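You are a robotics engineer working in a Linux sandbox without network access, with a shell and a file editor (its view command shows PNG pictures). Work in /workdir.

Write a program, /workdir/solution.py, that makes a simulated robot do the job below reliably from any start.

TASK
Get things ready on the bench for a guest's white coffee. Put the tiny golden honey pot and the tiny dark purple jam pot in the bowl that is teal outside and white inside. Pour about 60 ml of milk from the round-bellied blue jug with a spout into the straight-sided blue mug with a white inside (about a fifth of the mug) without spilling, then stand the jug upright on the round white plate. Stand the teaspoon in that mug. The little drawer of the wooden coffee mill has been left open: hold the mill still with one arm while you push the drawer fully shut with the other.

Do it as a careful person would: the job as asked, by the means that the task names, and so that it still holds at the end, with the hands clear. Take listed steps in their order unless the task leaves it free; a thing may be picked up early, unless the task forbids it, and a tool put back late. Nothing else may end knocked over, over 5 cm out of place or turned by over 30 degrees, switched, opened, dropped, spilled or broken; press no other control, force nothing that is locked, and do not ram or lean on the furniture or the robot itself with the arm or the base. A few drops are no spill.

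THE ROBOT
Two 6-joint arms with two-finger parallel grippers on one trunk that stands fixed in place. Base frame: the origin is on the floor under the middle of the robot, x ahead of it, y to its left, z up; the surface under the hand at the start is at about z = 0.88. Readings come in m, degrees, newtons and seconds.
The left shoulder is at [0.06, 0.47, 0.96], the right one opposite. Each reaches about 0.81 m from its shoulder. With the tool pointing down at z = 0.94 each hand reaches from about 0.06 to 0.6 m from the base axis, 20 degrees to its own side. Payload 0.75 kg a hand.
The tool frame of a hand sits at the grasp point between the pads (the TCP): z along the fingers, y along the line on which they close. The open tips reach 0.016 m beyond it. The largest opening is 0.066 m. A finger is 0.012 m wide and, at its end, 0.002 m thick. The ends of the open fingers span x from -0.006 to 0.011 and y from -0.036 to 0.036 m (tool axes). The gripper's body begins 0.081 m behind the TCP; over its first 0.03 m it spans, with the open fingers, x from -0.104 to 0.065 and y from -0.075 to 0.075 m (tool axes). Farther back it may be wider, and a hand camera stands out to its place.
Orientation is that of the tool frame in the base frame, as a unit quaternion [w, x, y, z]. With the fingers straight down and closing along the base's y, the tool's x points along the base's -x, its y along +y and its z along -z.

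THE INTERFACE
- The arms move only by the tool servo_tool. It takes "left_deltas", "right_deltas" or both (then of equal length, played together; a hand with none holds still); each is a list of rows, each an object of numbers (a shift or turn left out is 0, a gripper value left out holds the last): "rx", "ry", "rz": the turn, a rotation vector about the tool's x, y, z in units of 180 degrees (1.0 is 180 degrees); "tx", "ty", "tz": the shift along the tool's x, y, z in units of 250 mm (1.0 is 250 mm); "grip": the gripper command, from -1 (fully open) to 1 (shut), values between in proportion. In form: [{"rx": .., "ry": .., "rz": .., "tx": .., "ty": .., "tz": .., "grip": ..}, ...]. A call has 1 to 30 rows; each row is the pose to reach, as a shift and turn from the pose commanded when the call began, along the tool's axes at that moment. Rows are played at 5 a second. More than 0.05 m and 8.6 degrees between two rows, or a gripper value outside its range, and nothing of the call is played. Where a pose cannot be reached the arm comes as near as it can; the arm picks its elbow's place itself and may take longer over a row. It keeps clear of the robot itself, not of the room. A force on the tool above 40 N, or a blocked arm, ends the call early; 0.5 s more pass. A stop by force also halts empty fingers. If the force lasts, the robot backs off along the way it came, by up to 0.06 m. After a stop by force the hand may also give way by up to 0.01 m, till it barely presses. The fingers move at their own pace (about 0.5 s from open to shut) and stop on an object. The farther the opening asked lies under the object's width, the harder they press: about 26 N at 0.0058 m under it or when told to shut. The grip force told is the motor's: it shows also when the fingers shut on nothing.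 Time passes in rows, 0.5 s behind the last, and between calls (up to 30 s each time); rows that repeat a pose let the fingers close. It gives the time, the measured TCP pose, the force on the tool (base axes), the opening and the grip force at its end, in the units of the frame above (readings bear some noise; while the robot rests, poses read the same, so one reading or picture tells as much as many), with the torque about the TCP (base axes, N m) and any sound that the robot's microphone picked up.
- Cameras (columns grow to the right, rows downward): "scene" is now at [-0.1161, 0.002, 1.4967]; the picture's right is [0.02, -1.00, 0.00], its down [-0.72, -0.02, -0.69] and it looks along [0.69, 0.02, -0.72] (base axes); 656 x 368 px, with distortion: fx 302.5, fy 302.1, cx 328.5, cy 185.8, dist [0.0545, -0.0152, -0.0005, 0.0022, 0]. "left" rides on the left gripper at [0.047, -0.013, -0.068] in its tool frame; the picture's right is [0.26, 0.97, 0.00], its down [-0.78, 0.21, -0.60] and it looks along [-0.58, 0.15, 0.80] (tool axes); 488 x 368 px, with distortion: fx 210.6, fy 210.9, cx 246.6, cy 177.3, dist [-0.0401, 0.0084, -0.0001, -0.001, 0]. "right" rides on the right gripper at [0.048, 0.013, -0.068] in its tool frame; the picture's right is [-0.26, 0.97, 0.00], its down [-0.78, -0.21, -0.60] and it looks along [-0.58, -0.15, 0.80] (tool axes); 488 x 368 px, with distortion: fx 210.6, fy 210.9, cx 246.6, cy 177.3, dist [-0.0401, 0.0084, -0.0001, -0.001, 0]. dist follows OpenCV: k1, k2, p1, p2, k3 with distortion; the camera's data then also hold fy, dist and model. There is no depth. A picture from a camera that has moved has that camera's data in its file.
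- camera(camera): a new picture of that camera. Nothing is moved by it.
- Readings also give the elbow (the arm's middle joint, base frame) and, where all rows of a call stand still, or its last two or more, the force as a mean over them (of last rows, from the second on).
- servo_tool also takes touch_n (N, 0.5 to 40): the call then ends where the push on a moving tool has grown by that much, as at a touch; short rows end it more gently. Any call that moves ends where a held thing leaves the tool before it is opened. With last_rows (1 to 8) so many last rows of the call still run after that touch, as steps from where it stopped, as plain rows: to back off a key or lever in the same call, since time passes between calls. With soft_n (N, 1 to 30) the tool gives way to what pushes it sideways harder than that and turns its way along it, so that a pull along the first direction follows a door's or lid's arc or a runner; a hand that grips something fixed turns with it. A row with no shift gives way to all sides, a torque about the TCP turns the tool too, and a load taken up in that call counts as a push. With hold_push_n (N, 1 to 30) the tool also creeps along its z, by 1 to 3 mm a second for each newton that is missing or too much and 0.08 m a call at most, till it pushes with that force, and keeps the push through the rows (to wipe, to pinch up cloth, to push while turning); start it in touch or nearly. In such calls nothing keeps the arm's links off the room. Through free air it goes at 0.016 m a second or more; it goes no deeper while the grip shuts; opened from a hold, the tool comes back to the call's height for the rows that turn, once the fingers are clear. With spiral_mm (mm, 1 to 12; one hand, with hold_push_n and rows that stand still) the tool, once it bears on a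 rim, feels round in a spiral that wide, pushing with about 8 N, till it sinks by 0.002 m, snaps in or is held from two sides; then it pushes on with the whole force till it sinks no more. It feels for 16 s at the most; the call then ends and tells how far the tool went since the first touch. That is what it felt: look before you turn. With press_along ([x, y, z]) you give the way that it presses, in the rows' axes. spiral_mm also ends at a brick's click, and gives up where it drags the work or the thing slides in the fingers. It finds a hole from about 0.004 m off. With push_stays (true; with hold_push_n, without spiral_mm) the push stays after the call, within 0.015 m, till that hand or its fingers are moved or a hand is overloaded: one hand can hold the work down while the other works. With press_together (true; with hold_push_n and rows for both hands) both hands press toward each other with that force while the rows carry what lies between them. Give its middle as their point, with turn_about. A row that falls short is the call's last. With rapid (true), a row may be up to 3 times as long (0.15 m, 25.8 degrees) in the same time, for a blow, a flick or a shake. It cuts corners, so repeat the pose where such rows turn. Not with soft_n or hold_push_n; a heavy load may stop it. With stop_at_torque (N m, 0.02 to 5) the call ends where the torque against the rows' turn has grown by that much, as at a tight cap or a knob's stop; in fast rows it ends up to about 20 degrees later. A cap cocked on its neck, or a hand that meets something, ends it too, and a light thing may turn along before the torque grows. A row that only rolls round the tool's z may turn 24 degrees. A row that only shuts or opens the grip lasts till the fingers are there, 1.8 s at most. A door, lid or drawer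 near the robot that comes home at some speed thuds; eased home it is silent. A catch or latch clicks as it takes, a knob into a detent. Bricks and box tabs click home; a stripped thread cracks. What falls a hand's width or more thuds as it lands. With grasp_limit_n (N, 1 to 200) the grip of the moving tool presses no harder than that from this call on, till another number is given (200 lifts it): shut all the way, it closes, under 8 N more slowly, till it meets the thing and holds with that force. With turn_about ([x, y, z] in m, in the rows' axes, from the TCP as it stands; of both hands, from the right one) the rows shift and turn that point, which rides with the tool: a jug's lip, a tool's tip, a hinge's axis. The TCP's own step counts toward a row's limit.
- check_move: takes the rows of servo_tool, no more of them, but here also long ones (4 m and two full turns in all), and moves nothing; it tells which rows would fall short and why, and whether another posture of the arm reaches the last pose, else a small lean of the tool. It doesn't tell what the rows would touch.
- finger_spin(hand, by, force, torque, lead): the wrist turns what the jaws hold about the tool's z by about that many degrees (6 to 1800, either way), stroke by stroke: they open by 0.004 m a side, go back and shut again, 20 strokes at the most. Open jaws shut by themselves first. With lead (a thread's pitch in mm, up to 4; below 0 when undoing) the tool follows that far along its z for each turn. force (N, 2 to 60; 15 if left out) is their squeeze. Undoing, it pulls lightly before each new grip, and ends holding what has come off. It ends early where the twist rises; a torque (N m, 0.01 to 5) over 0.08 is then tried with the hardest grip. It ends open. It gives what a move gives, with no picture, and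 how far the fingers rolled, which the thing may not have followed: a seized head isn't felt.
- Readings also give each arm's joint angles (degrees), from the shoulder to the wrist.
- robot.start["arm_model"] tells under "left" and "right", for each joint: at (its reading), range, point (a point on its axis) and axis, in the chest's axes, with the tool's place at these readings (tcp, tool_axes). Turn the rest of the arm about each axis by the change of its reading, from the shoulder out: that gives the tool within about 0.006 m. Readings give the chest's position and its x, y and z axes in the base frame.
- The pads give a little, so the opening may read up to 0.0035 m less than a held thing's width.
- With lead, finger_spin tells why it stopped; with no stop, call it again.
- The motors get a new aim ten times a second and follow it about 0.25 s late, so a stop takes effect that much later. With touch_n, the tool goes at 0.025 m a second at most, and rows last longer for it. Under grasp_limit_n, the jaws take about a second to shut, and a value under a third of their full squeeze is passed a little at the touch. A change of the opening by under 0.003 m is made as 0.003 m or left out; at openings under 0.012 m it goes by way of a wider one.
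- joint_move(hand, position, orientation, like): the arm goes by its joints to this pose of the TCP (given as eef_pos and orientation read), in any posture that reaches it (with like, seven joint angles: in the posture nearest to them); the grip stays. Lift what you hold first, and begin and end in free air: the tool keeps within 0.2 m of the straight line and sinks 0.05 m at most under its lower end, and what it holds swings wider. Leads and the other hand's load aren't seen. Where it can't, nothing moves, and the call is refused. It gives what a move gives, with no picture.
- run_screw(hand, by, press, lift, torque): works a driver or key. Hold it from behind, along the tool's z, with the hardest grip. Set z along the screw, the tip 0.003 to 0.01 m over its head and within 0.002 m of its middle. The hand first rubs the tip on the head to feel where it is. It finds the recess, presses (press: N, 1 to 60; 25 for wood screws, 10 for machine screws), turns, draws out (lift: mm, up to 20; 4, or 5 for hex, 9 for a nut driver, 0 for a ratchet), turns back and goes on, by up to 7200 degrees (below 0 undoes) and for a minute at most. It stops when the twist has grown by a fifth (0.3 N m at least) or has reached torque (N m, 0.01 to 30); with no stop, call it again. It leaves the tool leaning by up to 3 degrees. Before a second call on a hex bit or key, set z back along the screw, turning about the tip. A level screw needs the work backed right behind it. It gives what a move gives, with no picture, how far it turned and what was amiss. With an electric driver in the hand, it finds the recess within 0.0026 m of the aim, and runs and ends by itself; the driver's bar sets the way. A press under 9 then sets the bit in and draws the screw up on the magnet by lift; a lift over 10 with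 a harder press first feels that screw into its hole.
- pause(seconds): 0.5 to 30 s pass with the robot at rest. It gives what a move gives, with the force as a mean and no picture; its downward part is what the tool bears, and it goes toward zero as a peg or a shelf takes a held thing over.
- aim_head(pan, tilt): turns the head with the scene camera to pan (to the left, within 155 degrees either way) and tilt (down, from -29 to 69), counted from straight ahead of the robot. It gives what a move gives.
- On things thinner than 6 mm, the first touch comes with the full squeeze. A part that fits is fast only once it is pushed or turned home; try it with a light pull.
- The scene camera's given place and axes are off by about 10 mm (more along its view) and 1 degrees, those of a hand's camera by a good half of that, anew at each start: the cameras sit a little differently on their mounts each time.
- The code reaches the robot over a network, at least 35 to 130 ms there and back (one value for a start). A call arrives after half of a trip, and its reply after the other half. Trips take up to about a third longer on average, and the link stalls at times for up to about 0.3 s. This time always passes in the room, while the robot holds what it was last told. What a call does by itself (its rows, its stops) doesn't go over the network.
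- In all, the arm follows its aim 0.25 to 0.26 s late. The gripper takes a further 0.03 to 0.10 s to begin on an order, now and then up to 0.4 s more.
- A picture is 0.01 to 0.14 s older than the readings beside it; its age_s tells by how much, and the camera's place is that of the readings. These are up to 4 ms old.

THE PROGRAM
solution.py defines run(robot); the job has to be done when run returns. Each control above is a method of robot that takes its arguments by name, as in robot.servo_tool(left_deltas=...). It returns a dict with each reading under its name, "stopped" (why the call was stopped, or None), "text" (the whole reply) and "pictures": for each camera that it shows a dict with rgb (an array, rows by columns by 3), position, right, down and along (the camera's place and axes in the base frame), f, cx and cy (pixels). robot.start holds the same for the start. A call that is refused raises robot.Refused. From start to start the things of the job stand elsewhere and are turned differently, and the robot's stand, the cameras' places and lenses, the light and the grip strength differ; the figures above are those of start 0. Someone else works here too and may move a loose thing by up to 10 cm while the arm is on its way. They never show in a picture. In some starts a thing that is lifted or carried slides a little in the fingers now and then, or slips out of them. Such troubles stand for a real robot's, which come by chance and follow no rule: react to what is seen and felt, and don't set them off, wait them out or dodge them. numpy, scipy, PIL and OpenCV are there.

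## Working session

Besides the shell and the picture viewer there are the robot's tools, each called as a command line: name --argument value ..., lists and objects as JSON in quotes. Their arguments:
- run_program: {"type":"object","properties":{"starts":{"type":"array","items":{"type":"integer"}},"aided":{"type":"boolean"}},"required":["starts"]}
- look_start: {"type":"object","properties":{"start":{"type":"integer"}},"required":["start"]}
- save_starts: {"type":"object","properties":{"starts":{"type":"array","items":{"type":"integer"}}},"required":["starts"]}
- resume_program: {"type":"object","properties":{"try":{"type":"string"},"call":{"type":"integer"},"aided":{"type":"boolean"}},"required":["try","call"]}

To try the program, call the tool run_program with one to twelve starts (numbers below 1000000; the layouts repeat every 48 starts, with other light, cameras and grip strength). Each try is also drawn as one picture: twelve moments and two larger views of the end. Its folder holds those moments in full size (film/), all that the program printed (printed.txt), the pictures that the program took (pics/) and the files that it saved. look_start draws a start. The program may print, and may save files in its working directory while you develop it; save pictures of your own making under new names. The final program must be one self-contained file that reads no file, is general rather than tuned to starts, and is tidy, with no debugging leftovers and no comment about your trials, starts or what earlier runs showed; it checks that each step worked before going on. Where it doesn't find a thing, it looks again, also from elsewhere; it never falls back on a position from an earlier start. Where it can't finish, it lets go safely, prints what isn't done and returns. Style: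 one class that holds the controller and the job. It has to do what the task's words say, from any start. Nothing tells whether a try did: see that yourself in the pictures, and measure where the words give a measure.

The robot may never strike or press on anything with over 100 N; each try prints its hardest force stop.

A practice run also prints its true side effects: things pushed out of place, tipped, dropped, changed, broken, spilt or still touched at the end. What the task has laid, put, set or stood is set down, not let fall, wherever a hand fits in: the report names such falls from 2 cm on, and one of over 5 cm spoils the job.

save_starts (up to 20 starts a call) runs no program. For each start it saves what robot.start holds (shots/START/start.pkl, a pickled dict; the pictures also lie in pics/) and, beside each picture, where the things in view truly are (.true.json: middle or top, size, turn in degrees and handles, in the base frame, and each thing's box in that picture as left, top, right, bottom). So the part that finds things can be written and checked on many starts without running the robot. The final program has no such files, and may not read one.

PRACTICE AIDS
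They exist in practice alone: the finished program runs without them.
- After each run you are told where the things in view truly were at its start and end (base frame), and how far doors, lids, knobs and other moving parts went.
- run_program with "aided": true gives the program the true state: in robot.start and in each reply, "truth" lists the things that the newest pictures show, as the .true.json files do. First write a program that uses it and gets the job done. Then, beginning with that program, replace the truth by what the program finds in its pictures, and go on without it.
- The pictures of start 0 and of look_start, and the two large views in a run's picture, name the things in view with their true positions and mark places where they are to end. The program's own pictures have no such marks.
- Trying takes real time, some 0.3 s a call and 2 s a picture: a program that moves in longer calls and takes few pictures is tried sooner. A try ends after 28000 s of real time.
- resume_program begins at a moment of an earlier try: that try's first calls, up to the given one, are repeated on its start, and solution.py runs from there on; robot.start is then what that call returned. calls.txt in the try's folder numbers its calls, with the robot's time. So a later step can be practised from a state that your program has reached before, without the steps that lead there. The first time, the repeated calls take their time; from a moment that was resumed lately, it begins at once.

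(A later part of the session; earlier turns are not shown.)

```bash
cd /workdir/dev; cat src/c_vision.py
```

```text
    # ------------------------------------------------------------------ pictures

    def colour_maps(self, camera, rgb):
        """How much each pixel is of each colour, judged against the colour of the bench."""
        logs = np.log(cv2.GaussianBlur(rgb.astype(np.float32), (0, 0), 0.7) + 4)
        tone = np.dstack([logs[..., 0] - logs[..., 1], logs[..., 2] - logs[..., 1], logs[..., 1]])
        bench = self.bench_colour.get(camera, np.array([0.33, -0.54, 4.7]))
        some = tone[::4, ::4].reshape(-1, 3)
        for window in (1,) if camera in self.bench_colour else (2, 1.5, 1):
            alike = (np.abs(some - bench) < (0.07 * window, 0.13 * window, 0.7)).all(1)
            if alike.mean() > 0.05:
                bench = np.median(some[alike], 0)
        self.bench_colour.setdefault(camera, bench)
        red, blue, light = cv2.split(tone - bench.astype(np.float32))
        maps = {"blue": ramp(blue - np.clip(-1.6 * red, 0, 0.55), 0.08, 0.22) * ramp(red, 0.2, 0.08),
                "teal": ramp(red, -0.33, -0.45) * ramp(blue, 0.75, 0.6) * ramp(blue, 0, 0.15),
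                "gold": ramp(blue + 0.7 * np.maximum(red, 0), -0.12, -0.32) * ramp(red, -0.3, -0.15)}
        maps["white"] = (ramp(blue, 0.16, 0.3) * ramp(red, -0.05, -0.15) * ramp(light, -1.0, -0.6)
                         * (1 - maps["blue"]) * (1 - maps["teal"]))
        maps["wood"] = ramp(red, 0.1, 0.2) * (1 - maps["gold"])
        maps["purple"] = maps["wood"] * ramp(blue, -0.25, 0) * ramp(light, -0.6, -0.9)
        maps["dark"] = ramp(light, -0.6, -1.1) * ramp(red, 0.3, 0.15) * ramp(blue, 0.85, 0.7)
        maps["bench"] = ramp(np.abs(red + 0.5 * blue), 0.14, 0.07) * ramp(np.abs(blue - 0.05), 0.33, 0.2)
        small = cv2.medianBlur(np.ascontiguousarray(rgb[::2, ::2]), 11 if camera == "scene" else 41)
        odd = logs - np.log(cv2.resize(small, rgb.shape[1::-1]).astype(np.float32) + 4)
        odd = np.hypot(2.5 * np.maximum(odd[..., 2] - odd[..., 0], 0), np.maximum(np.abs(odd[..., 1]) - 0.2, 0))
        sharp = np.hypot(*np.gradient(cv2.GaussianBlur(logs, (0, 0), 0.8), axis=(0, 1))).max(2)
        sharp = cv2.morphologyEx(ramp(sharp, 0.03, 0.07), cv2.MORPH_CLOSE, cv2.getStructuringElement(cv2.MORPH_ELLIPSE, (13, 13)))
        maps["steel"] = np.maximum(ramp(odd, 0.2, 0.55), 1 - maps["bench"]) * cv2.erode(sharp, None)
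        return maps

    def view(self, camera, picture=None):
        """Take a picture and prepare it for fitting; those of a dark camera are brightened."""
        if picture is None:
            picture = self.robot.camera(camera=camera)["pictures"][camera]
        given = np.eye(4)
        given[:3] = np.array([picture[key] for key in ("right", "down", "along", "position")]).T
        given[:3, :3] = Rotation.from_matrix(given[:3, :3]).as_matrix()
        if camera in HANDS:
            q = self.joints(camera)
            given = self.mount[camera] = np.linalg.inv(self.read_tool(camera, q)) @ given
            travel = min(1.0, np.abs(q - self.last_view.get(camera, q)).max() / (20 * DEG) + 0.2)
            self.loosen(camera + " base", 0.7 * travel, 0.1 * travel)
            self.last_view[camera] = q
        levels = picture["rgb"] + np.float32(14)
        gain = self.gain.setdefault(camera, max(1.0, 150 / np.percentile(levels[..., 0], 85)))
        rgb = np.uint8(np.clip(gain * levels - 13.5, 0, 255))
        view = Record(camera=camera, given=given, lens=picture, size=rgb.shape[:2],
                      maps=self.colour_maps(camera, rgb),
                      shade=np.sqrt(cv2.GaussianBlur(rgb.astype(np.float32), (0, 0), 0.6) + 2) / 4)
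        self.aim(view)
        self.calibrate(view)
        return view

    def camera_pose(self, view):
        pose = view.given @ nudge(self.state[self.slot[view.camera]])
        return self.tool(view.camera) @ pose if view.camera in HANDS else pose

    def aim(self, view):
        """Bring a view's camera pose up to date with the calibration."""
        view.pose = self.camera_pose(view)
        view.back = np.linalg.inv(view.pose)

    @staticmethod
    def project(view, points):
        x, y, z = moved(view.back, points).T
        x, y = x / np.maximum(z, 0.01), y / np.maximum(z, 0.01)
        lens = view.lens
        k1, k2, p1, p2 = lens.get("dist", np.zeros(4))[:4]
        square = np.minimum(x * x + y * y, 3)
        gain = 1 + k1 * square + k2 * square ** 2 + 2 * (p1 * y + p2 * x)
        return np.c_[lens["cx"] + lens["f"] * (x * gain + p2 * square),
                     lens["cy"] + lens.get("fy", lens["f"]) * (y * gain + p1 * square)]

    @staticmethod
    def sample(image, pixels):
        pixels = pixels.astype(np.float32)
        return cv2.remap(image, pixels[..., 0], pixels[..., 1], cv2.INTER_LINEAR)

    def hulls(self, view, name, pose, pieces=None):
        """The picture outlines of a thing's convex pieces."""
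        result, eye = [], (view.pose - pose)[:3, 3] @ pose[:3, :3]
        for colour, points in self.things[name].pieces if pieces is None else pieces:
            edge_on = np.ptp(points[:, 2]) == 0 and eye[2] - points[0, 2] < 0.2 * np.hypot(*eye[:2])
            points = moved(pose, points)
            if edge_on or moved(view.back, points)[:, 2].min() < 0.012:
                colour = "any"
            pixels = self.project(view, points)
            corners = cv2.convexHull(pixels.astype(np.float32), returnPoints=False)[:, 0]
            pixels = pixels[corners]
            if (pixels.max(0) > 0).all() and (pixels.min(0) < view.size[::-1]).all():
                if moved(view.back, points)[:, 2].max() > 0.02:
                    result.append(Record(name=name, colour=colour, points=points[corners], pixels=pixels))
        return result

    def finger_hulls(self, view, side):
        """The outlines of a finger in its own hand's camera: the tip, and the rest as a screen."""
        tip = [[-2.3, 0, 16], [7.5, 0, 16], [7.5, 1, 16], [-2.3, 1, 16]]
        middle = [[-8.3, 0, -15], [10, 0, -15], [14.4, 12.7, -15], [-8, 12.7, -15]]
        root = [[-18, -1, -55], [16, -1, -55], [27, 32, -55], [-18, 32, -55]]
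        pieces = [(colour, (np.array(points) * MM + (0, self.width(view.camera) / 2, 0)) * (1, side, 1))
                  for colour, points in (("dark", tip + middle), ("any", middle + root))]
        return self.hulls(view, "fingers", self.tool(view.camera), pieces)

    @staticmethod
    def paint(hulls, size, origin=0.0, scale=1.0):
        labels = np.full(size, -1, np.int16)
        for i, hull in enumerate(hulls):
            cv2.fillConvexPoly(labels, np.int32((hull.pixels - origin) * scale * 8), i, shift=3)
        return labels

    def screen(self, view, fingers=True):
        """The pixels that the robot's own parts may hide."""
        hidden = np.zeros(view.size, np.uint8)
        for hand in HANDS:
            if hand != view.camera:
                centres, radii = self.arm_balls(hand, self.joints(hand), self.width(hand))
                depths = moved(view.back, centres)[:, 2]
                for pixel, depth, radius in zip(self.project(view, centres), depths, radii):
                    if depth > 0.04:
                        cv2.circle(hidden, tuple(map(int, pixel)), int(view.lens["f"] * (1.15 * radius + 0.003) / depth), 1, -1)
            elif fingers:
                own = self.paint(self.finger_hulls(view, 1) + self.finger_hulls(view, -1), view.size)
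                hidden |= cv2.dilate(np.uint8(own >= 0), np.ones((9, 9)))
        return hidden > 0

    def range_to(self, view, name, pose):
        """A thing's distance from the camera, for the order of drawing; flat things go first."""
        if name == "drawer":
            pose = pose @ shift(y=-0.05)
        far = np.linalg.norm(pose[:2, 3] - view.pose[:2, 3])
        under = {"plate": 1.0, "bowl": 0.06, "spoon": 0.05}.get(name, 0.0)
        return -1.0 if self.things[name].holder in HANDS else far + under

    def scenery(self, view, names):
        """The outlines of these things from far to near, each with its range."""
        hulls = []
        for name in names:
            pose = self.pose(name)
            for hull in self.hulls(view, name, pose):
                hull.range = self.range_to(view, name, pose)
                hulls.append(hull)
        return sorted(hulls, key=lambda hull: -hull.range)

    def ranges(self, view, names):
        """For each pixel, the range of the nearest of these things."""
        hulls = self.scenery(view, names)
        return np.array([hull.range for hull in hulls] + [9.0], np.float32)[self.paint(hulls, view.size)]

    def match(self, view, hulls, reach, hidden):
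        """Slide outlines over the picture to where they fit best.

        Gives the step in pixels, a score up to 1, the share and the pixels in sight, and the pixels explained.
        """
        coloured = [hull for hull in hulls if hull.colour != "any"]
        nothing = Record(step=np.zeros(2), score=0.0, share=0.0, area=0.0, explained=0.0)
        if not coloured:
            return nothing
        pixels = np.concatenate([hull.pixels for hull in coloured])
        low, high = np.maximum(pixels.min(0), -150), np.minimum(pixels.max(0), np.add(view.size[::-1], 150))
        area = min(np.prod(high - low), 2 * sum(cv2.contourArea(np.float32(hull.pixels)) for hull in coloured))
        scale = min(1.0, 36 / np.sqrt(area + 1))
        origin, size, pad = low - 5 / scale, np.int32((high - low) * scale + 11), int(np.ceil(reach * scale))
        colours = np.array([hull.colour for hull in hulls] + ["none"])[self.paint(hulls, size[::-1], origin, scale)]
        body = (colours != "none") & (colours != "any")
        if not body.any():
            return nothing
        window = np.c_[np.eye(2) * scale, pad - origin * scale]

        def cut(image):
            return cv2.warpAffine(image, window, tuple(size + 2 * pad))

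        def total(image, mask):
            return cv2.matchTemplate(image, np.float32(mask), cv2.TM_CCORR)

        clear = cut(np.uint8(~hidden)).astype(np.float32)
        score, weights, explained = 0.0, 0.0, 0.0
        for colour in np.unique(colours[body]):
            inside = colours == colour
            around = (cv2.dilate(np.uint8(inside), np.ones((7, 7))) > 0) & ~inside & (colours != "any")
            amount = cut(view.maps[colour]) * clear
            found, visible = total(amount, inside), total(clear, inside)
            stray = (total(amount, around) + 0.03 * around.sum()) / (total(clear, around) + 0.06 * around.sum() + 1e-3)
            weight = inside.sum() ** 0.25
            score += weight * (found / (visible + 0.05 * inside.sum()) - stray)
            weights += weight
            explained += 2.5 * found - visible
        best = np.unravel_index(np.argmax(score), score.shape)
        in_sight = total(clear, body)[best]
        return Record(step=(np.array(best[::-1]) - pad) / scale, score=1.1 * score[best] / weights,
                      share=in_sight / body.sum(), area=in_sight / scale ** 2, explained=explained[best] / scale ** 2)

    def outline(self, view, hulls, hidden):
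        """Points along the visible colour borders: hull, place in the room, pixel and normal."""
        labels = self.paint(hulls, view.size)
        colours = np.unique([hull.colour for hull in hulls] + ["none"], return_inverse=True)[1]
        rows = [np.zeros((0, 8))]
        for i, hull in enumerate(hulls):
            if hull.colour == "any":
                continue
            sides = np.roll(hull.pixels, -1, 0) - hull.pixels
            lengths = np.hypot(*sides.T) + 1e-9
            marks = np.r_[0, np.cumsum(lengths)]
            along = np.arange(1.5, marks[-1], 3.0)
            side = np.searchsorted(marks, along) - 1
            share = ((along - marks[side]) / lengths[side])[:, None]
            pixels = hull.pixels[side] + sides[side] * share
            normals = sides[side][:, ::-1] * (1, -1) / lengths[side, None]
            points = hull.points[side] * (1 - share) + np.roll(hull.points, -1, 0)[side] * share
            found = np.c_[np.full(len(side), i), points, pixels, normals]
            found = found[((pixels > 4) & (pixels < np.add(view.size[::-1], -5))).all(1)]
            inner, outer = (tuple(np.int32(found[:, 4:6] + found[:, 6:] * step + 0.5).T[::-1]) for step in (-1, 1.6))
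            rows.append(found[(colours[labels[inner]] == colours[i]) & (colours[labels[outer]] != colours[i])
                              & (labels[outer] < i) & ~hidden[outer]])
        rows = np.concatenate(rows)
        return rows[:, 0].astype(int), rows[:, 1:4], rows[:, 4:6], rows[:, 6:]

    def edges(self, view, colours, pixels, normals, reach):
        """Along each normal, the nearby edge where the colour ends, and the trust in it."""
        steps = np.arange(-reach - 3, reach + 3.1, 0.5)
        lines = pixels[:, None] + normals[:, None] * steps[:, None]
        shade = sum(self.sample(view.shade, lines + side * normals[:, None, ::-1] * (1, -1)) for side in (-1, 0, 1)) / 3
        slope = np.linalg.norm(shade[:, 8:-4] - shade[:, 4:-8], axis=2)
        amount = np.zeros(lines.shape[:2])
        for colour in np.unique(colours):
            amount[colours == colour] = self.sample(view.maps[colour], lines[colours == colour])
        sums = np.cumsum(amount, 1)
        drop = (sums[:, 5:-7] - sums[:, :-12] - sums[:, 12:] + sums[:, 7:-5]) / 5
        steps, rows = steps[6:-6], np.arange(len(pixels))
        merit = np.minimum(slope, 1.5) * np.clip(drop + 0.15, 0, 0.7) * np.exp(-0.8 * (steps / reach) ** 2)
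        best = np.clip(merit.argmax(1), 1, len(steps) - 2)
        for _ in range(2):
            best = np.clip(best + np.argmax([slope[rows, best + k] for k in (-1, 0, 1)], 0) - 1, 1, len(steps) - 2)
        before, peak, after = (slope[rows, best + k] for k in (-1, 0, 1))
        offset = steps[best] + 0.25 * np.clip((before - after) / np.minimum(before - 2 * peak + after, -1e-6), -1, 1)
        return pixels + normals * offset[:, None], ramp(peak, 0.15, 0.5) * ramp(drop[rows, best], 0.02, 0.35)

    def slopes(self, view, names, points, normals):
        """How far points of things move along their picture normals with each entry of the state."""
        here = self.project(view, points)
        push = np.stack([((self.project(view, points + step * 1e-5) - here) * normals).sum(1) for step in np.eye(3)], 1) / 1e-5
        push = np.c_[push, np.cross(points, push)]
        result = -push @ self.sensitivity(lambda: self.camera_pose(view), self.blocks_of(view.camera))
        for name in np.unique(names):
            if name == "fingers":
                own = self.sensitivity(lambda: self.tool(view.camera), self.blocks_of(view.camera))
            else:
                own = self.sensitivity(lambda: self.pose(name), self.blocks_of(name))
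            result[names == name] += push[names == name] @ own
        return result

    def correct(self, view, prior, slopes, misses, weights, tolerance):
        """Robust Kalman step from the prior state; gives the new covariance and what is still missed."""
        misses = misses + slopes @ (self.state - prior)
        step = self.state - prior
        for width in (4, 2, 1.3, 1, 1):
            trust = weights / (1 + ((misses - slopes @ step) / (tolerance * width)) ** 2)
            gain = np.eye(len(prior)) + self.covariance @ (slopes.T @ (slopes * trust[:, None]))
            step = np.linalg.solve(gain, self.covariance @ (slopes.T @ (trust * misses)))
        self.state = prior + step
        self.aim(view)
        return np.linalg.solve(gain, self.covariance), misses - slopes @ step

    def spot(self, view, names):
        """Match things near where they are expected: their marks in the picture, and those that are gone."""
        hidden = self.screen(view, fingers="fingers" not in names)
        ranges = self.ranges(view, self.known())
        marks, gone = [], []
        for name in names:
            if name == "fingers":
                groups = [(self.finger_hulls(view, side), hidden) for side in (1, -1)]
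            else:
                hulls = self.scenery(view, ["mill", "drawer"] if name == "mill" else [name])
                groups = [(hulls, hidden | (ranges < min(hull.range for hull in hulls) - 1e-4))] if hulls else []
            for hulls, covered in groups:
                if not hulls:
                    continue
                point = np.mean([hull.points.mean(0) for hull in hulls[:1 if name == "fingers" else None]], 0)
                slopes = self.slopes(view, np.array([name] * 2), np.array([point] * 2), np.eye(2))
                reach = np.clip(3 * np.sqrt(np.diag(slopes @ self.covariance @ slopes.T).max()) + 3, 5, 50)
                fit = self.match(view, hulls, reach, covered)
                if (fit.share > 0.3 or fit.area > 5000) and fit.score > 0.38:
                    size = np.ptp(np.concatenate([hull.pixels for hull in hulls]), axis=0).min()
                    marks.append(Record(name=name, slopes=slopes, step=fit.step, score=fit.score,
                                        spread=(1.5 + 0.03 * min(size, 150)) / fit.share))
                elif fit.share > 0.6 and fit.score < 0.25:
                    gone.append(name)
                self.debug("spot", view, name, fit.step.round(), round(fit.score, 2), round(fit.share, 2), round(reach))
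        return marks, gone

    def fit(self, view, marks, prior):
        """Move the state from the prior to the marks and on to the edges; gives its covariance and how well things fit."""
        self.state = prior.copy()
        spread = np.repeat([mark.spread for mark in marks], 2)
        self.correct(view, prior, np.concatenate([mark.slopes for mark in marks]),
                     np.concatenate([mark.step for mark in marks]), spread ** -2, 2 * spread)
        spotted = [mark.name for mark in marks]
        spotted += ["drawer"] * ("mill" in spotted)
        hidden = self.screen(view, fingers="fingers" not in spotted)
        for reach in (8, 4, 3):
            if "fingers" in spotted:
                hulls = self.finger_hulls(view, 1) + self.finger_hulls(view, -1)
            else:
                hulls = self.scenery(view, [name for name in self.known() if name not in view.gone])
            for hull in hulls:
                hull.colour = hull.colour if hull.name in spotted else "any"
            index, points, pixels, normals = self.outline(view, hulls, hidden)
            if len(index) < 8:
                self.state = prior
                return self.covariance, {}
            owners, colours = (np.array([getattr(hull, key) for hull in hulls])[index] for key in ("name", "colour"))
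            found, trust = self.edges(view, colours, pixels, normals, reach)
            noise = np.hypot(0.4, 0.4 * MM * view.lens["f"] / moved(view.back, points)[:, 2])
            names, group, counts = np.unique(owners, return_inverse=True, return_counts=True)
            weights = trust * np.minimum(0.5, 14 / counts[group]) / noise ** 2
            covariance, left = self.correct(view, prior, self.slopes(view, owners, points, normals),
                                            ((found - self.project(view, points)) * normals).sum(1),
                                            weights, noise * (0.5 + reach / 4))
        shares = np.bincount(group, (trust > 0.2) & (np.abs(left) < 2 * noise + 0.5)) / counts
        return (covariance + covariance.T) / 2, dict(zip(names[counts > 8].tolist(), shares[counts > 8]))

    def register(self, view, names=None):
        """Fit the expected things to a view and update the state; notes which were seen or are gone."""
        if names is None:
            names = [name for name in self.known() if self.things[name].holder in (None,) + HANDS]
        prior = self.state.copy()
        self.aim(view)
        marks, view.gone = self.spot(view, names)
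        view.seen = {}
        while marks:
            covariance, seen = self.fit(view, marks, prior)
            misfits = [mark for mark in marks if seen.get(mark.name, 1) < np.clip(1 - mark.score, 0.2, 0.35)]
            if not misfits:
                self.covariance, view.seen = covariance, seen
                break
            worst = min(misfits, key=lambda mark: mark.score)
            marks, self.state = [mark for mark in marks if mark is not worst], prior
            view.gone.append(worst.name)
        self.aim(view)
        self.debug("register", view)
        return view

    def calibrate(self, view):
        """Find where a hand's camera sits from its open fingers, unless that is known or they fit badly."""
        if view.camera in self.uncalibrated and self.width(view.camera) > 0.9 * OPEN:
            state, covariance = self.state.copy(), self.covariance.copy()
            if self.register(view, ["fingers"]).seen.get("fingers", 0) > 0.75:
                self.uncalibrated.remove(view.camera)
            else:
                self.state, self.covariance = state, covariance
                self.aim(view)

    def find_in_hand(self, view, name):
        """Fit a thing anew that has slid along the fingers and swung between them; gives how well it fits."""
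        tool, hidden = self.tool(view.camera), self.screen(view)

        def attempt(pose, reach):
            fit = self.match(view, self.hulls(view, name, pose), reach, hidden)
            step = np.r_[fit.step, 0] * (view.back @ pose @ shift(z=0.07))[2, 3] / view.lens["f"]
            return Record(pose=shift(*view.pose[:3, :3] @ step) @ pose, explained=fit.explained)

        best = self.pose(name)
        for slides, swings, reach in ((range(0, 41, 10), range(-75, 76, 15), 70), (range(-6, 7, 3), range(-10, 11, 5), 15)):
            slide, swing = grid(slides, swings)
            poses = tool @ shift(z=slide * MM) @ turn("y", swing * DEG) @ np.linalg.inv(tool) @ best
            best = max((attempt(pose, reach) for pose in poses), key=lambda fit: fit.explained).pose
        self.assume(name, np.linalg.inv(tool) @ best, 5, 5, holder=view.camera)
        self.register(view, [name])
        self.loosen(name, 2, 2)
        return self.register(view, [name]).seen.get(name, 0)

    def others(self, name):
        return [other for other in self.known() if name not in (other, self.things[other].holder)]

    def misleading(self, view, name):
        """The pixels that tell nothing about a thing: the robot's, and those of things that look alike."""
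        self.aim(view)
        alike = [other for other in self.others(name) if name == "spoon" or {name, other} == {"jug", "mug"}]
        return self.screen(view) | (cv2.dilate(np.uint8(self.ranges(view, alike) < 9), np.ones((5, 5))) > 0)

    def trial(self, views, name):
        """A function that matches a standing thing to the views at a place and heading, and tells how it fits."""
        thing = self.things[name]
        pieces = thing.pieces[:6] if name == "mill" else thing.pieces
        if name == "mill":
            pieces = [("wood", moved(self.own_pose("drawer"), self.things["drawer"].pieces[0][1]))] + pieces
        covers = [(self.misleading(view, name), self.ranges(view, self.others(name))) for view in views]

        def attempt(place, angle, reach):
            pose = shift(place[0], place[1], BENCH) @ turn("z", angle)
            corners = moved(shift(place[0], place[1], BENCH + thing.blob[1] * MM), np.eye(3) * (MM, MM, 0))
            sums = np.array([0, 0, 0, 0, 1e-6])
            for view, (hidden, ranges) in zip(views, covers):
                here = self.project(view, corners)
                per_metre = (here[:2] - here[2]).T / MM
                size = np.linalg.norm(per_metre) / 1.4 + 1
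                fit = self.match(view, self.hulls(view, name, pose, pieces), min(reach * size, 60),
                                 hidden | (ranges < self.range_to(view, name, pose)))
                step = np.clip(np.linalg.lstsq(per_metre, fit.step, rcond=None)[0], -2 * reach, 2 * reach)
                weight = fit.share ** 2 * min(size / 400, 1.5)
                sums += weight * np.r_[step, fit.score, 0, 1]
                sums[3] += fit.explained / (size * thing.blob[2] * MM) ** 2
            score = sums[2] / (sums[4] + 0.15)
            return Record(place=place[:2] + sums[:2] / sums[4], angle=angle, score=score, explained=sums[3],
                          merit=sums[2] if name == "spoon" else score + 0.3 * sums[3])

        return attempt

    def stand(self, name, place, angle, doubt_mm=20):
        """Take a thing to be standing on the bench about there."""
        self.assume(name, shift(place[0], place[1], BENCH) @ turn("z", angle), (doubt_mm, doubt_mm, 0.2),
                    (0.05, 0.05, 12 if self.things[name].turns > 1 else 0))

    def set_drawer(self, gap):
        self.assume("drawer", shift(y=-gap), (0, 2, 0), 0, holder="mill")

    def drawer_gap(self):
        return -self.own_pose("drawer")[1, 3]

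    def measure_drawer(self, views):
        """Find the gap by which the drawer stands open, as the one that explains the views best."""
        mill, gaps, merits = self.pose("mill"), np.arange(0, DRAWER_TRAVEL, 0.003), []
        for gap in gaps:
            self.set_drawer(gap)
            merits.append(self.trial(views, "mill")(mill[:2, 3], heading_of(mill), 0).explained)
        self.debug("drawer", (np.array(merits) - max(merits)).round(2))
        self.set_drawer(gaps[np.argmax(merits)] + 0.003)
        for view in views:
            self.register(view, ["mill"])

    def blobs(self, views, name):
        """The likeliest places on the bench for a thing, by patches of its colour in the views."""
        colour, height, radius = self.things[name].blob
        xs, ys = np.arange(0.14, 0.72, 0.005), np.arange(-0.6, 0.62, 0.005)
        places = np.c_[grid(xs, ys).T, np.full(len(xs) * len(ys), BENCH + height * MM)]
        strength, weights = 0.0, 0.3
        for view in views:
            clear = np.float32(~self.misleading(view, name))
            pixels = self.project(view, places).reshape(len(xs), len(ys), 2)
            amount, bench = (self.sample(view.maps[key] * clear, pixels) for key in (colour, "bench"))
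            patch = cv2.GaussianBlur(amount, (0, 0), radius / 9) - cv2.GaussianBlur(amount, (0, 0), radius / 4)
            strength += patch * (cv2.GaussianBlur(bench, (0, 0), 7) ** 2 if radius < 30 else 1)
            weights += cv2.GaussianBlur(self.sample(clear, pixels), (0, 0), 2)
        strength /= weights
        peaks = ((strength >= cv2.dilate(strength, np.ones((7, 7)))) & (strength > 0.003)).ravel()
        places = places[peaks][np.argsort(-strength.ravel()[peaks])]
        return places[self.distance(places * (1, 1, 0) + (0, 0, BENCH + 0.012), self.others(name), clutter=False) > 0.008]

    def search(self, views, name):
        """Look for a thing standing anywhere on the bench; tells whether it was found."""
        thing, attempt, fits = self.things[name], self.trial(views, name), []
        for place in self.blobs(views, name)[:12 if thing.turns == 1 else 7]:
            angles = np.arange(0, thing.turns, 2) * 2 * np.pi / thing.turns
            fit = max((attempt(place, angle, 0.008 + 0.4 * thing.blob[2] * MM) for angle in angles), key=lambda f: f.merit)
            angles = fit.angle + np.arange(-3, 4) * np.pi / thing.turns if thing.turns > 1 else angles
            fits.append(max((attempt(fit.place, angle, 0.006) for angle in angles), key=lambda f: f.merit))
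            self.debug("candidate", name, round(fits[-1].score, 2), round(fits[-1].merit, 2), fits[-1].place.round(3), round(fits[-1].angle / DEG))
        best = max(fits, key=lambda f: f.score, default=None)
        if best is None or best.score < thing.sure:
            return False
        self.stand(name, best.place, best.angle)
        return True

    def orient(self, views, name):
        """Try all headings of a fitted thing on the views, and fit it anew if another is better."""
        pose, attempt = self.pose(name), self.trial(views, name)
        angles = heading_of(pose) + np.arange(36) * 10 * DEG
        merits = np.array([attempt(pose[:2, 3], angle, 0).explained for angle in angles])
        self.debug("orient", name, round(angles[0] / DEG), (merits - merits[0]).round(2))
        if merits.max() > merits[0] + 0.05:
            self.stand(name, pose[:2, 3], angles[merits.argmax()], 6)
            for view in views:
                self.register(view, [name])

    def locate(self, views):
        """Find whatever is unknown or has moved, in a view of the head and views of the hands."""
        for name in self.register(views[0]).gone:
            self.things[name].pose = None
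        lost = [name for name, thing in self.things.items() if thing.pose is None and thing.blob]
        large = [name for name in lost if self.things[name].blob[2] > 30]
        if "mill" in lost:
            self.set_drawer(0.75 * DRAWER_TRAVEL)
        for names, usable in ((large, views[:1]), (lost, views)):
            found = [name for name in names if self.things[name].pose is None and self.search(usable, name)]
            self.register(views[0], found)
            for view in views[1:]:
                self.register(view)
            for name in [name for name in found if name in large]:
                if name in views[0].gone and not any(name in view.seen for view in views[1:]):
                    self.things[name].pose = None
                elif self.things[name].turns > 1:
                    self.orient(views, name)
        if "mill" in self.known():
            self.measure_drawer(views)
```

```bash
cd /workdir; grep -n -A60 "STEP shut" runs/048_start237/log.txt | cut -c1-260 | head -90; cat dev/dbg.py
```

```text
216: t=166.3 STEP shut the mill's drawer
217-      #137 servo r n=30 t=173.1 p=[0.2187, -0.327, 1.0171] w=0.0301 g=0.0 F=[-1.0, -8.3, -5.2] q=[71, -20, 126, -31, 92, 13] 
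218-      #138 servo r n=16 t=176.8 p=[0.2714, -0.3614, 1.1715] w=0.0301 g=0.0 F=[-8.2, -0.6, -13.5] q=[18, -29, 97, 11, 97, -41] 
219-    settle right [-1.5 -0.4  0.6] [[0.3, -0.2, -0.0, -0.4, 0.2, 0.6], [0.3, -0.2, -0.1, -0.6, -0.4, -0.1]]
220-      #139 servo r n=1 t=178.6 p=[0.2716, -0.3618, 1.1718] w=0.066 g=0.1 F=[-0.3, 2.4, -0.5] q=[17, -29, 97, 12, 97, -41] 
221-  [60] t=178.6 cpu=12 scene bowl:0.77 mill:0.94 mug:0.73 plate:0.89 
222-  [61] t=178.6 cpu=12 scene  
223-  [62] t=178.6 cpu=12 left bowl:0.73 drawer:0.60 mill:0.71 mug:0.76 
224-  [63] t=178.6 cpu=12 right drawer:0.87 mill:0.84 mug:0.86 plate:0.96 
225-  [64] t=178.6 cpu=12 scene  
226-  [65] t=178.6 cpu=12 left bowl:0.73 drawer:0.60 mill:0.70 mug:0.74 
227-  [66] t=178.6 cpu=12 right drawer:0.87 mill:0.84 mug:0.89 plate:0.94 
228-  [67] t=178.6 cpu=13 scene mill:0.94 
229-  [68] t=178.6 cpu=13 left drawer:0.70 mill:0.71 
230-  [69] t=178.6 cpu=13 right drawer:0.88 mill:0.84 
231-  places plate=[ 356. -408.]/-0 bowl=[328. 385.]/-0 mug=[ 384. -241.]/6 jug=[ 355. -411.]/-29 mill=[443. -37.]/-90 drawer=[385. -38.]/-90 honey=[328. 404.]/30 jam=[330. 361.]/30 spoon=[ 396. -239.]/-159
232- t=178.6 mill plan 0.0276 left [[0.56, -0.031, -0.828], [-0.027, -0.046, 0.167]] 0.0 [ 90.  50. 180.   0.]
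233-      #143 servo l n=11 t=184.6 p=[0.4023, 0.0162, 1.1093] w=0.0338 g=0.1 F=[-17.8, 18.5, -12.6] q=[45, 27, 50, 25, 78, -76] 
234-    settle left [-0.5 -2.2  3.1] [[0.0, 0.3, 0.1, 0.1, 0.4, -0.6], [-0.4, -0.6, -0.5, 0.6, 0.0, 0.5]]
235-  [70] t=184.6 cpu=15 left mug:0.61 plate:0.96 GONE mill
236- t=184.6 TROUBLE the mill is not where it was
237-      #146 servo l n=11 t=188.2 p=[0.277, 0.3547, 1.1724] w=0.0338 g=0.0 F=[9.7, -4.0, 8.7] q=[18, -29, 98, 13, 95, -38] 
238-    settle left [1.  0.5 0.4] [[0.1, 0.3, 0.1, 0.3, 0.2, -0.6], [-0.4, -0.6, -0.5, 0.6, 0.0, 0.0]]
239-      #147 servo l n=1 t=189.1 p=[0.2761, 0.3552, 1.1719] w=0.0658 g=0.1 F=[7.2, -3.4, 11.4] q=[18, -29, 98, 13, 95, -38] 
240-  [71] t=189.1 cpu=15 scene bowl:0.75 mug:0.76 plate:0.92 
241-  [72] t=189.1 cpu=16 scene mill:0.84 
242-  [73] t=189.1 cpu=16 left bowl:0.71 drawer:0.81 mill:0.72 mug:0.82 
243-  [74] t=189.1 cpu=16 right drawer:0.81 mill:0.78 mug:0.91 plate:0.98 
244-  [75] t=189.1 cpu=16 scene  
245-  [76] t=189.1 cpu=16 left bowl:0.70 drawer:0.86 mill:0.71 mug:0.81 
246-  [77] t=189.1 cpu=16 right drawer:0.82 mill:0.78 mug:0.92 plate:0.96 
247-  [78] t=189.1 cpu=17 scene mill:0.84 
248-  [79] t=189.1 cpu=17 left drawer:0.86 mill:0.71 
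249-  [80] t=189.1 cpu=17 right drawer:0.82 mill:0.78 
250-  places plate=[ 356. -408.]/-0 bowl=[328. 385.]/-0 mug=[ 384. -241.]/6 jug=[ 355. -412.]/-29 mill=[472.   7.]/-88 drawer=[413.   6.]/-88 honey=[328. 404.]/30 jam=[330. 361.]/30 spoon=[ 397. -239.]/-158
251- t=189.1 mill plan 0.0282 left [[0.365, 0.115, -0.924], [-0.026, -0.047, 0.168]] 0.0 [ 90.  50. 180.   0.]
252-      #151 servo l n=11 t=195.7 p=[0.4188, 0.0474, 1.1092] w=0.0338 g=0.1 F=[-18.0, 19.3, -14.3] q=[46, 28, 44, 10, 86, -70] 
253-    settle left [-0.1  0.8 -2.2] [[0.1, 0.5, 0.1, 0.3, 0.5, -0.4], [-0.2, -0.6, -0.5, 0.3, 0.0, 0.0]]
254-  [81] t=195.7 cpu=19 left drawer:0.77 mill:0.60 mug:0.63 plate:0.89 
255-      #153 servo l n=2 t=196.9 p=[0.4243, 0.0356, 1.0825] w=0.0338 g=0.0 F=[5.5, -3.9, 8.0] q=[47, 28, 49, 9, 79, -70] 
256-      #154 servo l n=1 t=197.6 p=[0.4228, 0.0349, 1.0777] w=0.0338 g=0.0 F=[14.6, -14.6, 10.7] q=[47, 28, 50, 9, 79, -69] 
257-      #155 servo l n=1 t=198.4 p=[0.422, 0.0339, 1.074] w=0.0338 g=0.1 F=[15.2, -15.9, 6.4] q=[47, 28, 50, 9, 78, -70] 
258-      #156 servo l n=1 t=199.2 p=[0.4223, 0.0352, 1.0769] w=0.0338 g=0.1 F=[-1.0, 1.9, -9.2] q=[47, 28, 50, 9, 78, -70] 
259-    settle left [ 0.2 -0.2 -3.2] [[0.1, 0.8, -0.3, 0.5, 0.1, 0.0], [-0.2, -0.0, 0.1, 0.1, -0.0, -0.2]]
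260-  [82] t=199.2 cpu=19 left drawer:0.61 mill:0.46 mug:0.64 plate:0.94 
261-      #158 servo l n=2 t=200.4 p=[0.4237, 0.0272, 1.0565] w=0.0338 g=0.1 F=[4.5, -1.6, 7.0] q=[48, 28, 54, 9, 74, -69] 
262-      #159 servo l n=1 t=201.2 p=[0.4246, 0.025, 1.0493] w=0.0338 g=0.0 F=[-16.9, 18.5, -10.4] q=[48, 29, 54, 9, 74, -69] 
263-      #160 servo l n=1 t=201.9 p=[0.4238, 0.0236, 1.0513] w=0.0338 g=0.1 F=[-9.4, 12.0, -6.0] q=[48, 29, 53, 8, 74, -68] 
264-      #161 servo l n=1 t=202.7 p=[0.4231, 0.0244, 1.0518] w=0.0338 g=0.1 F=[1.6, -3.2, -6.1] q=[48, 29, 53, 9, 75, -68] 
265-    settle left [-0.9 -0.1 -1.4] [[0.0, 0.2, 0.4, 0.3, -0.2, 0.1], [-0.0, 0.2, 0.6, -0.1, 0.0, -0.1]]
266-  [83] t=202.7 cpu=19 left plate:0.44 GONE mill mug
267-    settle left [-0.9 -0.1 -1.2] [[0.0, 0.2, 0.4, 0.3, -0.2, 0.1], [-0.0, 0.2, 0.6, -0.1, 0.0, -0.1]]
268-      #163 servo l n=1 t=203.8 p=[0.4227, 0.0241, 1.0553] w=0.0029 g=30.0 F=[17.1, -19.9, 6.2] q=[48, 29, 53, 9, 75, -69] 
269- t=203.8 gripped mill 0.0029 30.0
270-  [84] t=203.8 cpu=19 left drawer:0.94 mill:0.38 
271-      #165 servo r n=20 t=208.6 p=[0.3071, -0.0036, 0.9689] w=0.0 g=22.8 F=[-3.3, -16.7, 0.3] q=[78, 24, 88, -56, 61, -83] 
272-      #166 servo r n=1 t=209.3 p=[0.3057, 0.0003, 0.9741] w=0.0 g=22.6 F=[1.1, 3.5, -6.2] q=[78, 24, 88, -56, 60, -83] 
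273-    settle right [-0.   0.6  1. ] [[-0.0, -0.0, -0.0, -0.4, 0.2, 0.6], [0.3, -0.2, 0.1, 0.2, -0.3, -0.2]]
274-  [85] t=209.3 cpu=19 right drawer:0.67 mill:0.83 
275-      #168 servo r n=2 t=210.6 p=[0.3262, 0.0014, 0.9534] w=0.0 g=22.9 F=[-4.9, -16.6, -0.3] q=[76, 28, 86, -57, 60, -82] 
276-      #169 servo r n=1 t=211.5 p=[0.3239, 0.0053, 0.9549] w=0.0 g=23.3 F=[-3.2, -9.3, 1.2] q=[76, 28, 85, -57, 60, -82] 


import time, pickle
np.set_printoptions(suppress=True, linewidth=200)
VERBOSE = {"register", "note", "places", "settle", "clutter", "milk", "shot", "check"}
REC = []
LOG = [None]
def say(*a):
    if LOG[0] is None: print(*a)
    else: print(*a, file=LOG[0], flush=True)
SAVE = [True, 0]
def _overlay(self, view):
    im = cv2.resize(np.ascontiguousarray(view.lens["rgb"][:, :, ::-1]), None, fx=2, fy=2, interpolation=cv2.INTER_CUBIC)
    hulls = self.scenery(view, self.known())
    if view.camera in HANDS: hulls += self.finger_hulls(view, 1) + self.finger_hulls(view, -1)
    idx, pts, px, n = self.outline(view, hulls, self.screen(view, False))
    for i, p in zip(idx, px):
        im[int(p[1] * 2 + .5):int(p[1] * 2 + 2), int(p[0] * 2 + .5):int(p[0] * 2 + 2)] = (0, 255, 0) if hulls[i].name in view.seen or hulls[i].name == "fingers" else (0, 0, 255)
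    return im
def _debug(self, kind, *a):
    if kind not in VERBOSE: return
    if kind == "register":
        view = a[0]; SAVE[1] += 1
        say(f"  [{SAVE[1]}] t={self.now['time']} cpu={time.process_time():.0f} {view.camera}", " ".join(f"{k}:{v:.2f}" for k, v in view.seen.items()), "GONE" if view.gone else "", *view.gone)
        if SAVE[0]: cv2.imwrite(f"ov_{SAVE[1]:03d}_{view.camera}.jpg", _overlay(self, view))
    elif kind == "note": say(f" t={self.now['time']}", *a)
    elif kind == "milk":
        view, level, strength, clear = a
        say(f"  MILK [{SAVE[1]}] level {level/MM:.1f} ml {(level-MUG_FLOOR)*np.pi*MUG_RADIUS**2*1e6:.0f} strength {strength.max():.3f} lowest {6+clear.any(1).argmax()/2} clear {clear[34].mean():.2f} tilt {np.arccos(self.pose('jug')[2,2])/DEG:.1f}")
        REC.append(("milk", view.lens, view.pose, {n: self.pose(n) for n in self.known()}, self.misleading(view, "mug"))); pickle.dump(REC, open("rec.pkl", "wb"))
    elif kind == "shot":
        view = self.view(a[0]); view.seen = {}; SAVE[1] += 1; cv2.imwrite(f"ov_{SAVE[1]:03d}_shot_{a[1]}.jpg", _overlay(self, view))
        REC.append((a[1], view.lens, view.pose, {n: self.pose(n) for n in self.known()}, self.screen(view))); pickle.dump(REC, open("rec.pkl", "wb"))
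    elif kind == "check":
        say(f"  CHECK [{SAVE[1]}] {a[1]} {a[2]:.3f}"); view = a[0]
        REC.append((a[1], view.lens, view.pose, {n: self.pose(n) for n in self.known()}, self.screen(view))); pickle.dump(REC, open("rec.pkl", "wb"))
    elif kind == "places": say("  places", *[f"{n}={(self.pose(n)[:2,3]*1e3).round()}/{heading_of(self.pose(n))/DEG:.0f}" for n in self.known()])
    elif kind == "clutter":
        if SAVE[0]: cv2.imwrite("clutter.png", np.uint8(np.clip(self.clutter.gap * 3000, 0, 255))[::-1, ::-1])
    else: say("   ", kind, *[x.camera if isinstance(x, Record) else x for x in a])
CoffeeJob.debug = _debug

import copy
SNAP = []
_register = CoffeeJob.register
def _snap(self, view, names=None):
    if SAVE[0] and LOG[0] is not None:
        SNAP.append(dict(i=SAVE[1] + 1, n=getattr(self.robot, "n", 0), names=names, state=self.state.copy(), covariance=np.float32(self.covariance), camera=view.camera,
            given=view.given, lens={k: v for k, v in view.lens.items() if k != "rgb"}, bench=dict(self.bench_colour), gain=dict(self.gain),
            things={n: (t.pose, t.holder) for n, t in self.things.items()}, now={k: v for k, v in self.now.items() if k not in ("pictures", "text", "truth", "arm_model")}))
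    return _register(self, view, names)
CoffeeJob.register = _snap

class Spy:
    def __init__(s, robot): s.rb = robot; s.start = robot.start; s.Refused = robot.Refused; s.n = 0; s.watch = None; s.rec = []
    def __getattr__(s, name):
        def call(**k):
            r = getattr(s.rb, name)(**k); s.n += 1; s.rec.append((name, k, r if name != "camera" else dict(r, pictures={c: {a: b for a, b in p.items() if a != "rgb"} for c, p in r["pictures"].items()})))
            if name != "camera":
                h = k.get("hand") or ("left" if "left_deltas" in k else "right")
                odd = [l for l in r["text"].splitlines() if not l.startswith(("time", "left_", "right_", "chest", "head pan")) and "joints allow" not in l and "truth" not in l]
                say(f"      #{s.n} {name[:5]} {h[0]} n={len(k.get(h + '_deltas', []))} t={r['time']} p={r[h + '_eef_pos']} w={r[h + '_width']} g={r[h + '_gripper_force']} F={r[h + '_ft_force']} q={np.delete(r[h + '_joint angles'], 2).round().astype(int).tolist()}", r["stopped"] or "", *odd)
            if name != "camera" and "truth" in s.start and s.watch:
                T = s.rb.camera(camera="scene").get("truth", [])
                say("        TRUE", *[f"{t['name'][-6:]} {t.get('centre')} y{t.get('yaw')} t{t.get('tilt')}" if "now" not in t else f"{t['name'][-6:]} {t['now']}" for t in T if s.watch in t["name"]])
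            return r
        return call

def run(robot):
    LOG[0] = open("log.txt", "w")
    try: CoffeeJob(Spy(robot)).run()
    finally: pickle.dump(SNAP, open("snap.pkl", "wb"))
```

```bash
cd /workdir; sed -n 276,340p runs/048_start237/log.txt | cut -c1-230; for r in runs/04[348]_start*; do echo == $r; grep "pushed" $r/log.txt | tail -5 | awk '{printf "%s:%s/%s  ", $3,$5,$7} END{print ""}'; done
```

```text
      #169 servo r n=1 t=211.5 p=[0.3239, 0.0053, 0.9549] w=0.0 g=23.3 F=[-3.2, -9.3, 1.2] q=[76, 28, 85, -57, 60, -82] 
    settle right [0.5 1.5 0.1] [[0.0, 0.3, -0.0, -0.4, 0.2, -0.2], [-0.1, -0.2, -0.1, 0.1, -0.2, -0.2]]
  [86] t=211.5 cpu=19 right drawer:0.71 mill:0.82 
      #171 servo r n=1 t=212.4 p=[0.3231, 0.004, 0.9541] w=0.0 g=22.4 F=[3.2, 19.9, -1.7] q=[76, 27, 86, -57, 59, -82] 
    settle right [ 0.2  0.7 -1.9] [[0.0, 0.3, -0.4, -0.4, 0.2, -0.2], [-0.1, 0.2, -0.1, 0.2, 0.1, 0.1]]
  [87] t=212.4 cpu=20 left drawer:0.79 mill:0.38 
      #173 servo r n=6 t=214.3 p=[0.3414, 0.0031, 0.9538] w=0.0 g=22.4 F=[-6.7, -16.4, 0.3] q=[74, 28, 86, -57, 57, -84] 
  [88] t=214.3 cpu=20 left drawer:0.84 mill:0.71 
 t=214.3 pushed 0.045 given 0.0015 ahead 0.0482 z 0.0595
      #175 servo r n=3 t=215.6 p=[0.36, 0.0044, 0.9553] w=0.0 g=22.5 F=[-7.7, -18.5, -0.1] q=[72, 29, 83, -57, 56, -86] 
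  [89] t=215.6 cpu=20 left drawer:0.94 mill:0.76 
 t=215.6 pushed 0.028 given 0.0033 ahead 0.0314 z 0.0602
      #177 servo r n=7 t=217.7 p=[0.3681, 0.0069, 0.9564] w=0.0 g=23.0 F=[-8.6, -17.1, -0.8] q=[71, 30, 82, -57, 56, -87] 
  [90] t=217.7 cpu=20 left drawer:0.48 mill:0.73 
 t=217.7 pushed 0.019 given 0.0025 ahead 0.0229 z 0.0618
      #179 servo r n=6 t=219.7 p=[0.3773, 0.0074, 0.9561] w=0.0 g=22.8 F=[-8.4, -18.6, 0.0] q=[70, 30, 81, -57, 55, -88] 
  [91] t=219.7 cpu=20 left drawer:0.10 mill:0.75 
 t=219.7 pushed 0.012 given 0.0017 ahead 0.0126 z 0.0616
      #181 servo r n=6 t=221.6 p=[0.3827, 0.0084, 0.9557] w=0.0 g=22.6 F=[-8.6, -18.2, -0.2] q=[70, 31, 80, -56, 55, -89] 
  [92] t=221.6 cpu=20 left drawer:0.06 mill:0.82 
 t=221.6 pushed 0.006 given 0.0017 ahead 0.007 z 0.061
      #183 servo r n=3 t=222.9 p=[0.3856, 0.0092, 0.9565] w=0.0 g=22.7 F=[-5.6, -9.4, 0.8] q=[69, 31, 80, -56, 54, -90] 
  [93] t=222.9 cpu=20 left drawer:0.03 mill:0.81 
 t=222.9 pushed 0.003 given 0.0017 ahead 0.0042 z 0.062
      #185 servo r n=2 t=224.0 p=[0.3786, 0.0073, 0.9649] w=0.0 g=22.9 F=[8.9, 19.3, -1.1] q=[70, 30, 80, -56, 56, -90] 
      #186 servo r n=1 t=224.8 p=[0.3661, 0.0069, 0.9706] w=0.0 g=22.4 F=[7.2, 19.9, -3.0] q=[71, 28, 81, -56, 57, -89] 
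      #188 servo l n=1 t=225.8 p=[0.4227, 0.025, 1.0578] w=0.0339 g=0.0 F=[-5.9, 5.5, -9.9] q=[48, 29, 53, 9, 75, -69] 
      #189 servo l n=6 t=227.6 p=[0.4128, 0.0514, 1.1282] w=0.0339 g=0.0 F=[-1.7, 0.3, -10.5] q=[47, 26, 44, 9, 86, -68] 
      #190 servo l n=10 t=230.2 p=[0.2726, 0.3544, 1.1782] w=0.0339 g=0.1 F=[9.0, -4.7, 9.1] q=[18, -29, 97, 12, 96, -38] 
    settle left [-2.3  0.   5.2] [[-0.4, 0.2, -0.3, 0.3, 0.1, 0.1], [-0.0, -0.3, 0.6, 0.3, 0.0, -0.1]]
      #191 servo l n=1 t=231.2 p=[0.2721, 0.3548, 1.1779] w=0.0659 g=0.1 F=[7.2, -4.4, 5.6] q=[18, -29, 97, 12, 96, -38] 
      #192 servo r n=20 t=235.8 p=[0.2744, -0.3656, 1.1745] w=0.0 g=22.4 F=[-0.1, 2.4, -10.3] q=[16, -29, 97, 12, 97, -41] 
    settle right [-0.5 -3.6  3.7] [[0.0, 0.2, -0.4, -0.0, 0.5, -0.3], [-0.4, -0.3, -0.3, 0.2, 0.3, -0.2]]
      #193 servo r n=1 t=236.9 p=[0.2732, -0.3661, 1.1761] w=0.066 g=0.0 F=[2.1, -1.3, -2.0] q=[16, -29, 97, 12, 97, -41] 
  [95] t=236.9 cpu=20 scene bowl:0.71 mill:0.84 mug:0.79 plate:0.92 
  [96] t=236.9 cpu=20 scene  
  [97] t=236.9 cpu=20 left bowl:0.72 mill:0.63 mug:0.85 
  [98] t=236.9 cpu=20 right mill:0.91 mug:0.95 plate:0.95 
  [99] t=236.9 cpu=20 scene  
  [100] t=236.9 cpu=21 left bowl:0.74 mill:0.63 mug:0.83 
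  [101] t=236.9 cpu=21 right mill:0.92 mug:0.96 plate:0.94 
  [102] t=236.9 cpu=21 scene mill:0.85 
  [103] t=236.9 cpu=21 left mill:0.64 
  [104] t=236.9 cpu=21 right mill:0.92 
  places plate=[ 356. -408.]/-0 bowl=[329. 385.]/-0 mug=[ 384. -241.]/6 jug=[ 355. -411.]/-29 mill=[468.  11.]/-84 drawer=[466.  11.]/-84 honey=[329. 405.]/30 jam=[330. 361.]/30 spoon=[ 397. -239.]/-158
 t=236.9 drawer gap 0.0021
== runs/043_start201
0.003:0.0/0.0037  0.0:0.0/0.0009  -0.0025:0.0/-0.0003  -0.005:0.0/-0.0003  -0.008:0.0/-0.0014  
== runs/043_start203
0.003:0.0/0.0016  0.0:0.0/0.0006  -0.0025:0.0/-0.0001  -0.005:0.0/-0.0044  -0.008:0.0/-0.0056  
== runs/043_start212
0.003:0.001/0.0048  0.0:0.0009/0.0018  -0.0025:0.0009/0.001  -0.005:0.001/-0.0001  -0.008:0.0027/0.0007  
== runs/043_start213
0.003:0.0001/0.0029  0.0:0.0002/0.0003  -0.0025:0.0002/-0.0  -0.005:0.0012/0.0002  -0.008:0.0026/0.0004  
== runs/043_start214
0.012:0.0002/0.0119  0.006:0.0002/0.0064  0.003:0.0003/0.0032  0.0:0.0006/0.0028  -0.0025:0.0017/0.0025  
== runs/043_start215
0.019:0.0014/0.0223  0.012:0.0015/0.013  0.006:0.0016/0.0078  0.003:0.0015/0.0056  0.0:0.0018/0.0023  
== runs/043_start216
0.003:0.0006/0.0037  0.0:0.0004/0.0011  -0.0025:0.0007/-0.0016  -0.005:0.0007/-0.0038  -0.008:0.0008/-0.0033  
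== runs/043_start217
0.012:0.0003/0.0118  0.006:0.0003/0.0054  0.003:0.0003/0.0034  0.0:0.0008/0.0011  -0.0025:0.002/0.0006  
== runs/043_start218
0.006:0.0004/0.0065  0.003:0.0003/0.003  0.0:0.0004/0.0014  -0.0025:0.0012/0.0016  -0.005:0.0022/0.0009  
== runs/043_start219
0.003:0.0004/0.003  0.0:0.0003/0.0004  -0.0025:0.0004/-0.0001  -0.005:0.0011/-0.0034  -0.008:0.0018/-0.0033  
== runs/043_start220
0.003:0.0/0.0027  0.0:0.0/-0.0005  -0.0025:0.0/-0.0023  -0.005:0.0001/-0.0016  -0.008:0.0002/-0.0024  
== runs/043_start221
0.003:0.0009/0.0045  0.0:0.001/0.0011  -0.0025:0.0011/-0.0007  -0.005:0.001/-0.0005  -0.008:0.0012/-0.0003  
== runs/044_start222
0.003:-0.0/0.0028  0.0:-0.0/0.0008  -0.0025:-0.0/-0.0013  -0.005:-0.0/-0.0012  -0.008:-0.0/-0.0013  
== runs/044_start223
0.006:0.0001/0.0075  0.003:0.0001/0.0042  0.0:0.0001/0.0011  -0.0025:0.0002/0.001  -0.005:0.0004/0.0016  
== runs/044_start224
0.006:0.0011/0.007  0.003:0.0011/0.0036  0.0:0.0013/0.0014  -0.0025:0.0013/0.002  -0.005:0.0019/0.0016  
== runs/044_start225
0.006:0.0001/0.0052  0.003:0.0001/0.0025  0.0:0.0001/0.0009  -0.0025:0.0008/0.0013  -0.005:0.0018/0.0012  
== runs/044_start226
0.003:0.0002/0.0043  0.0:0.0001/0.001  -0.0025:0.0001/0.0003  -0.005:0.0001/0.0007  -0.008:0.0012/-0.0028  
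== runs/044_start227
0.003:0.0003/0.0039  0.0:0.0001/0.0006  -0.0025:0.0002/0.0009  -0.005:0.0001/0.0003  -0.008:0.0001/0.0008  
== runs/044_start228
0.019:0.0011/0.0194  0.012:0.0012/0.0134  0.006:0.0013/0.0079  0.003:0.0013/0.0051  0.0:0.0018/0.002  
== runs/044_start229
0.012:0.0007/0.0113  0.006:0.0006/0.0065  0.003:0.0006/0.0031  0.0:0.0008/0.0022  -0.0025:0.0022/0.002  
== runs/044_start230

== runs/044_start231
0.006:0.0001/0.0055  0.003:-0.0/0.0026  0.0:0.0001/0.0016  -0.0025:0.0002/0.0015  -0.005:0.0003/0.0016  
== runs/044_start232
0.003:0.0006/0.004  0.0:0.0004/0.0009  -0.0025:0.0005/0.0001  -0.005:0.0005/0.0003  -0.008:0.0006/0.0008  
== runs/044_start233
0.028:0.002/0.0294  0.019:0.002/0.0207  0.012:0.0021/0.0143  0.006:0.002/0.0079  0.003:0.002/0.0047  
== runs/048_start0
0.006:-0.0001/0.0061  0.003:-0.0/0.0035  0.0:0.0001/0.0016  -0.0025:0.0002/0.0017  -0.005:0.0008/0.0016  
== runs/048_start138

== runs/048_start215
0.003:-0.0029/0.001  0.0:-0.0032/-0.0028  -0.0025:-0.0026/-0.0043  -0.005:-0.001/-0.0047  -0.008:0.0012/-0.0052  
== runs/048_start225
0.006:-0.0001/0.0066  0.003:-0.0001/0.0016  0.0:-0.0001/0.0017  -0.0025:0.0007/0.0016  -0.005:0.002/0.0019  
== runs/048_start234
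0.006:-0.0005/0.0063  0.003:-0.0004/0.003  0.0:0.0002/0.0027  -0.0025:0.0013/0.0023  -0.005:0.0029/0.0023  
== runs/048_start235
0.028:0.0015/0.0264  0.019:0.0023/0.0203  0.012:0.0032/0.0116  0.006:0.0027/0.0056  0.003:0.0027/0.0025  
== runs/048_start236
0.006:0.0002/0.0057  0.003:0.0002/0.0019  0.0:0.0006/0.0014  -0.0025:0.0006/0.0022  -0.005:0.0007/0.0018  
== runs/048_start237
0.028:0.0033/0.0314  0.019:0.0025/0.0229  0.012:0.0017/0.0126  0.006:0.0017/0.007  0.003:0.0017/0.0042  
```

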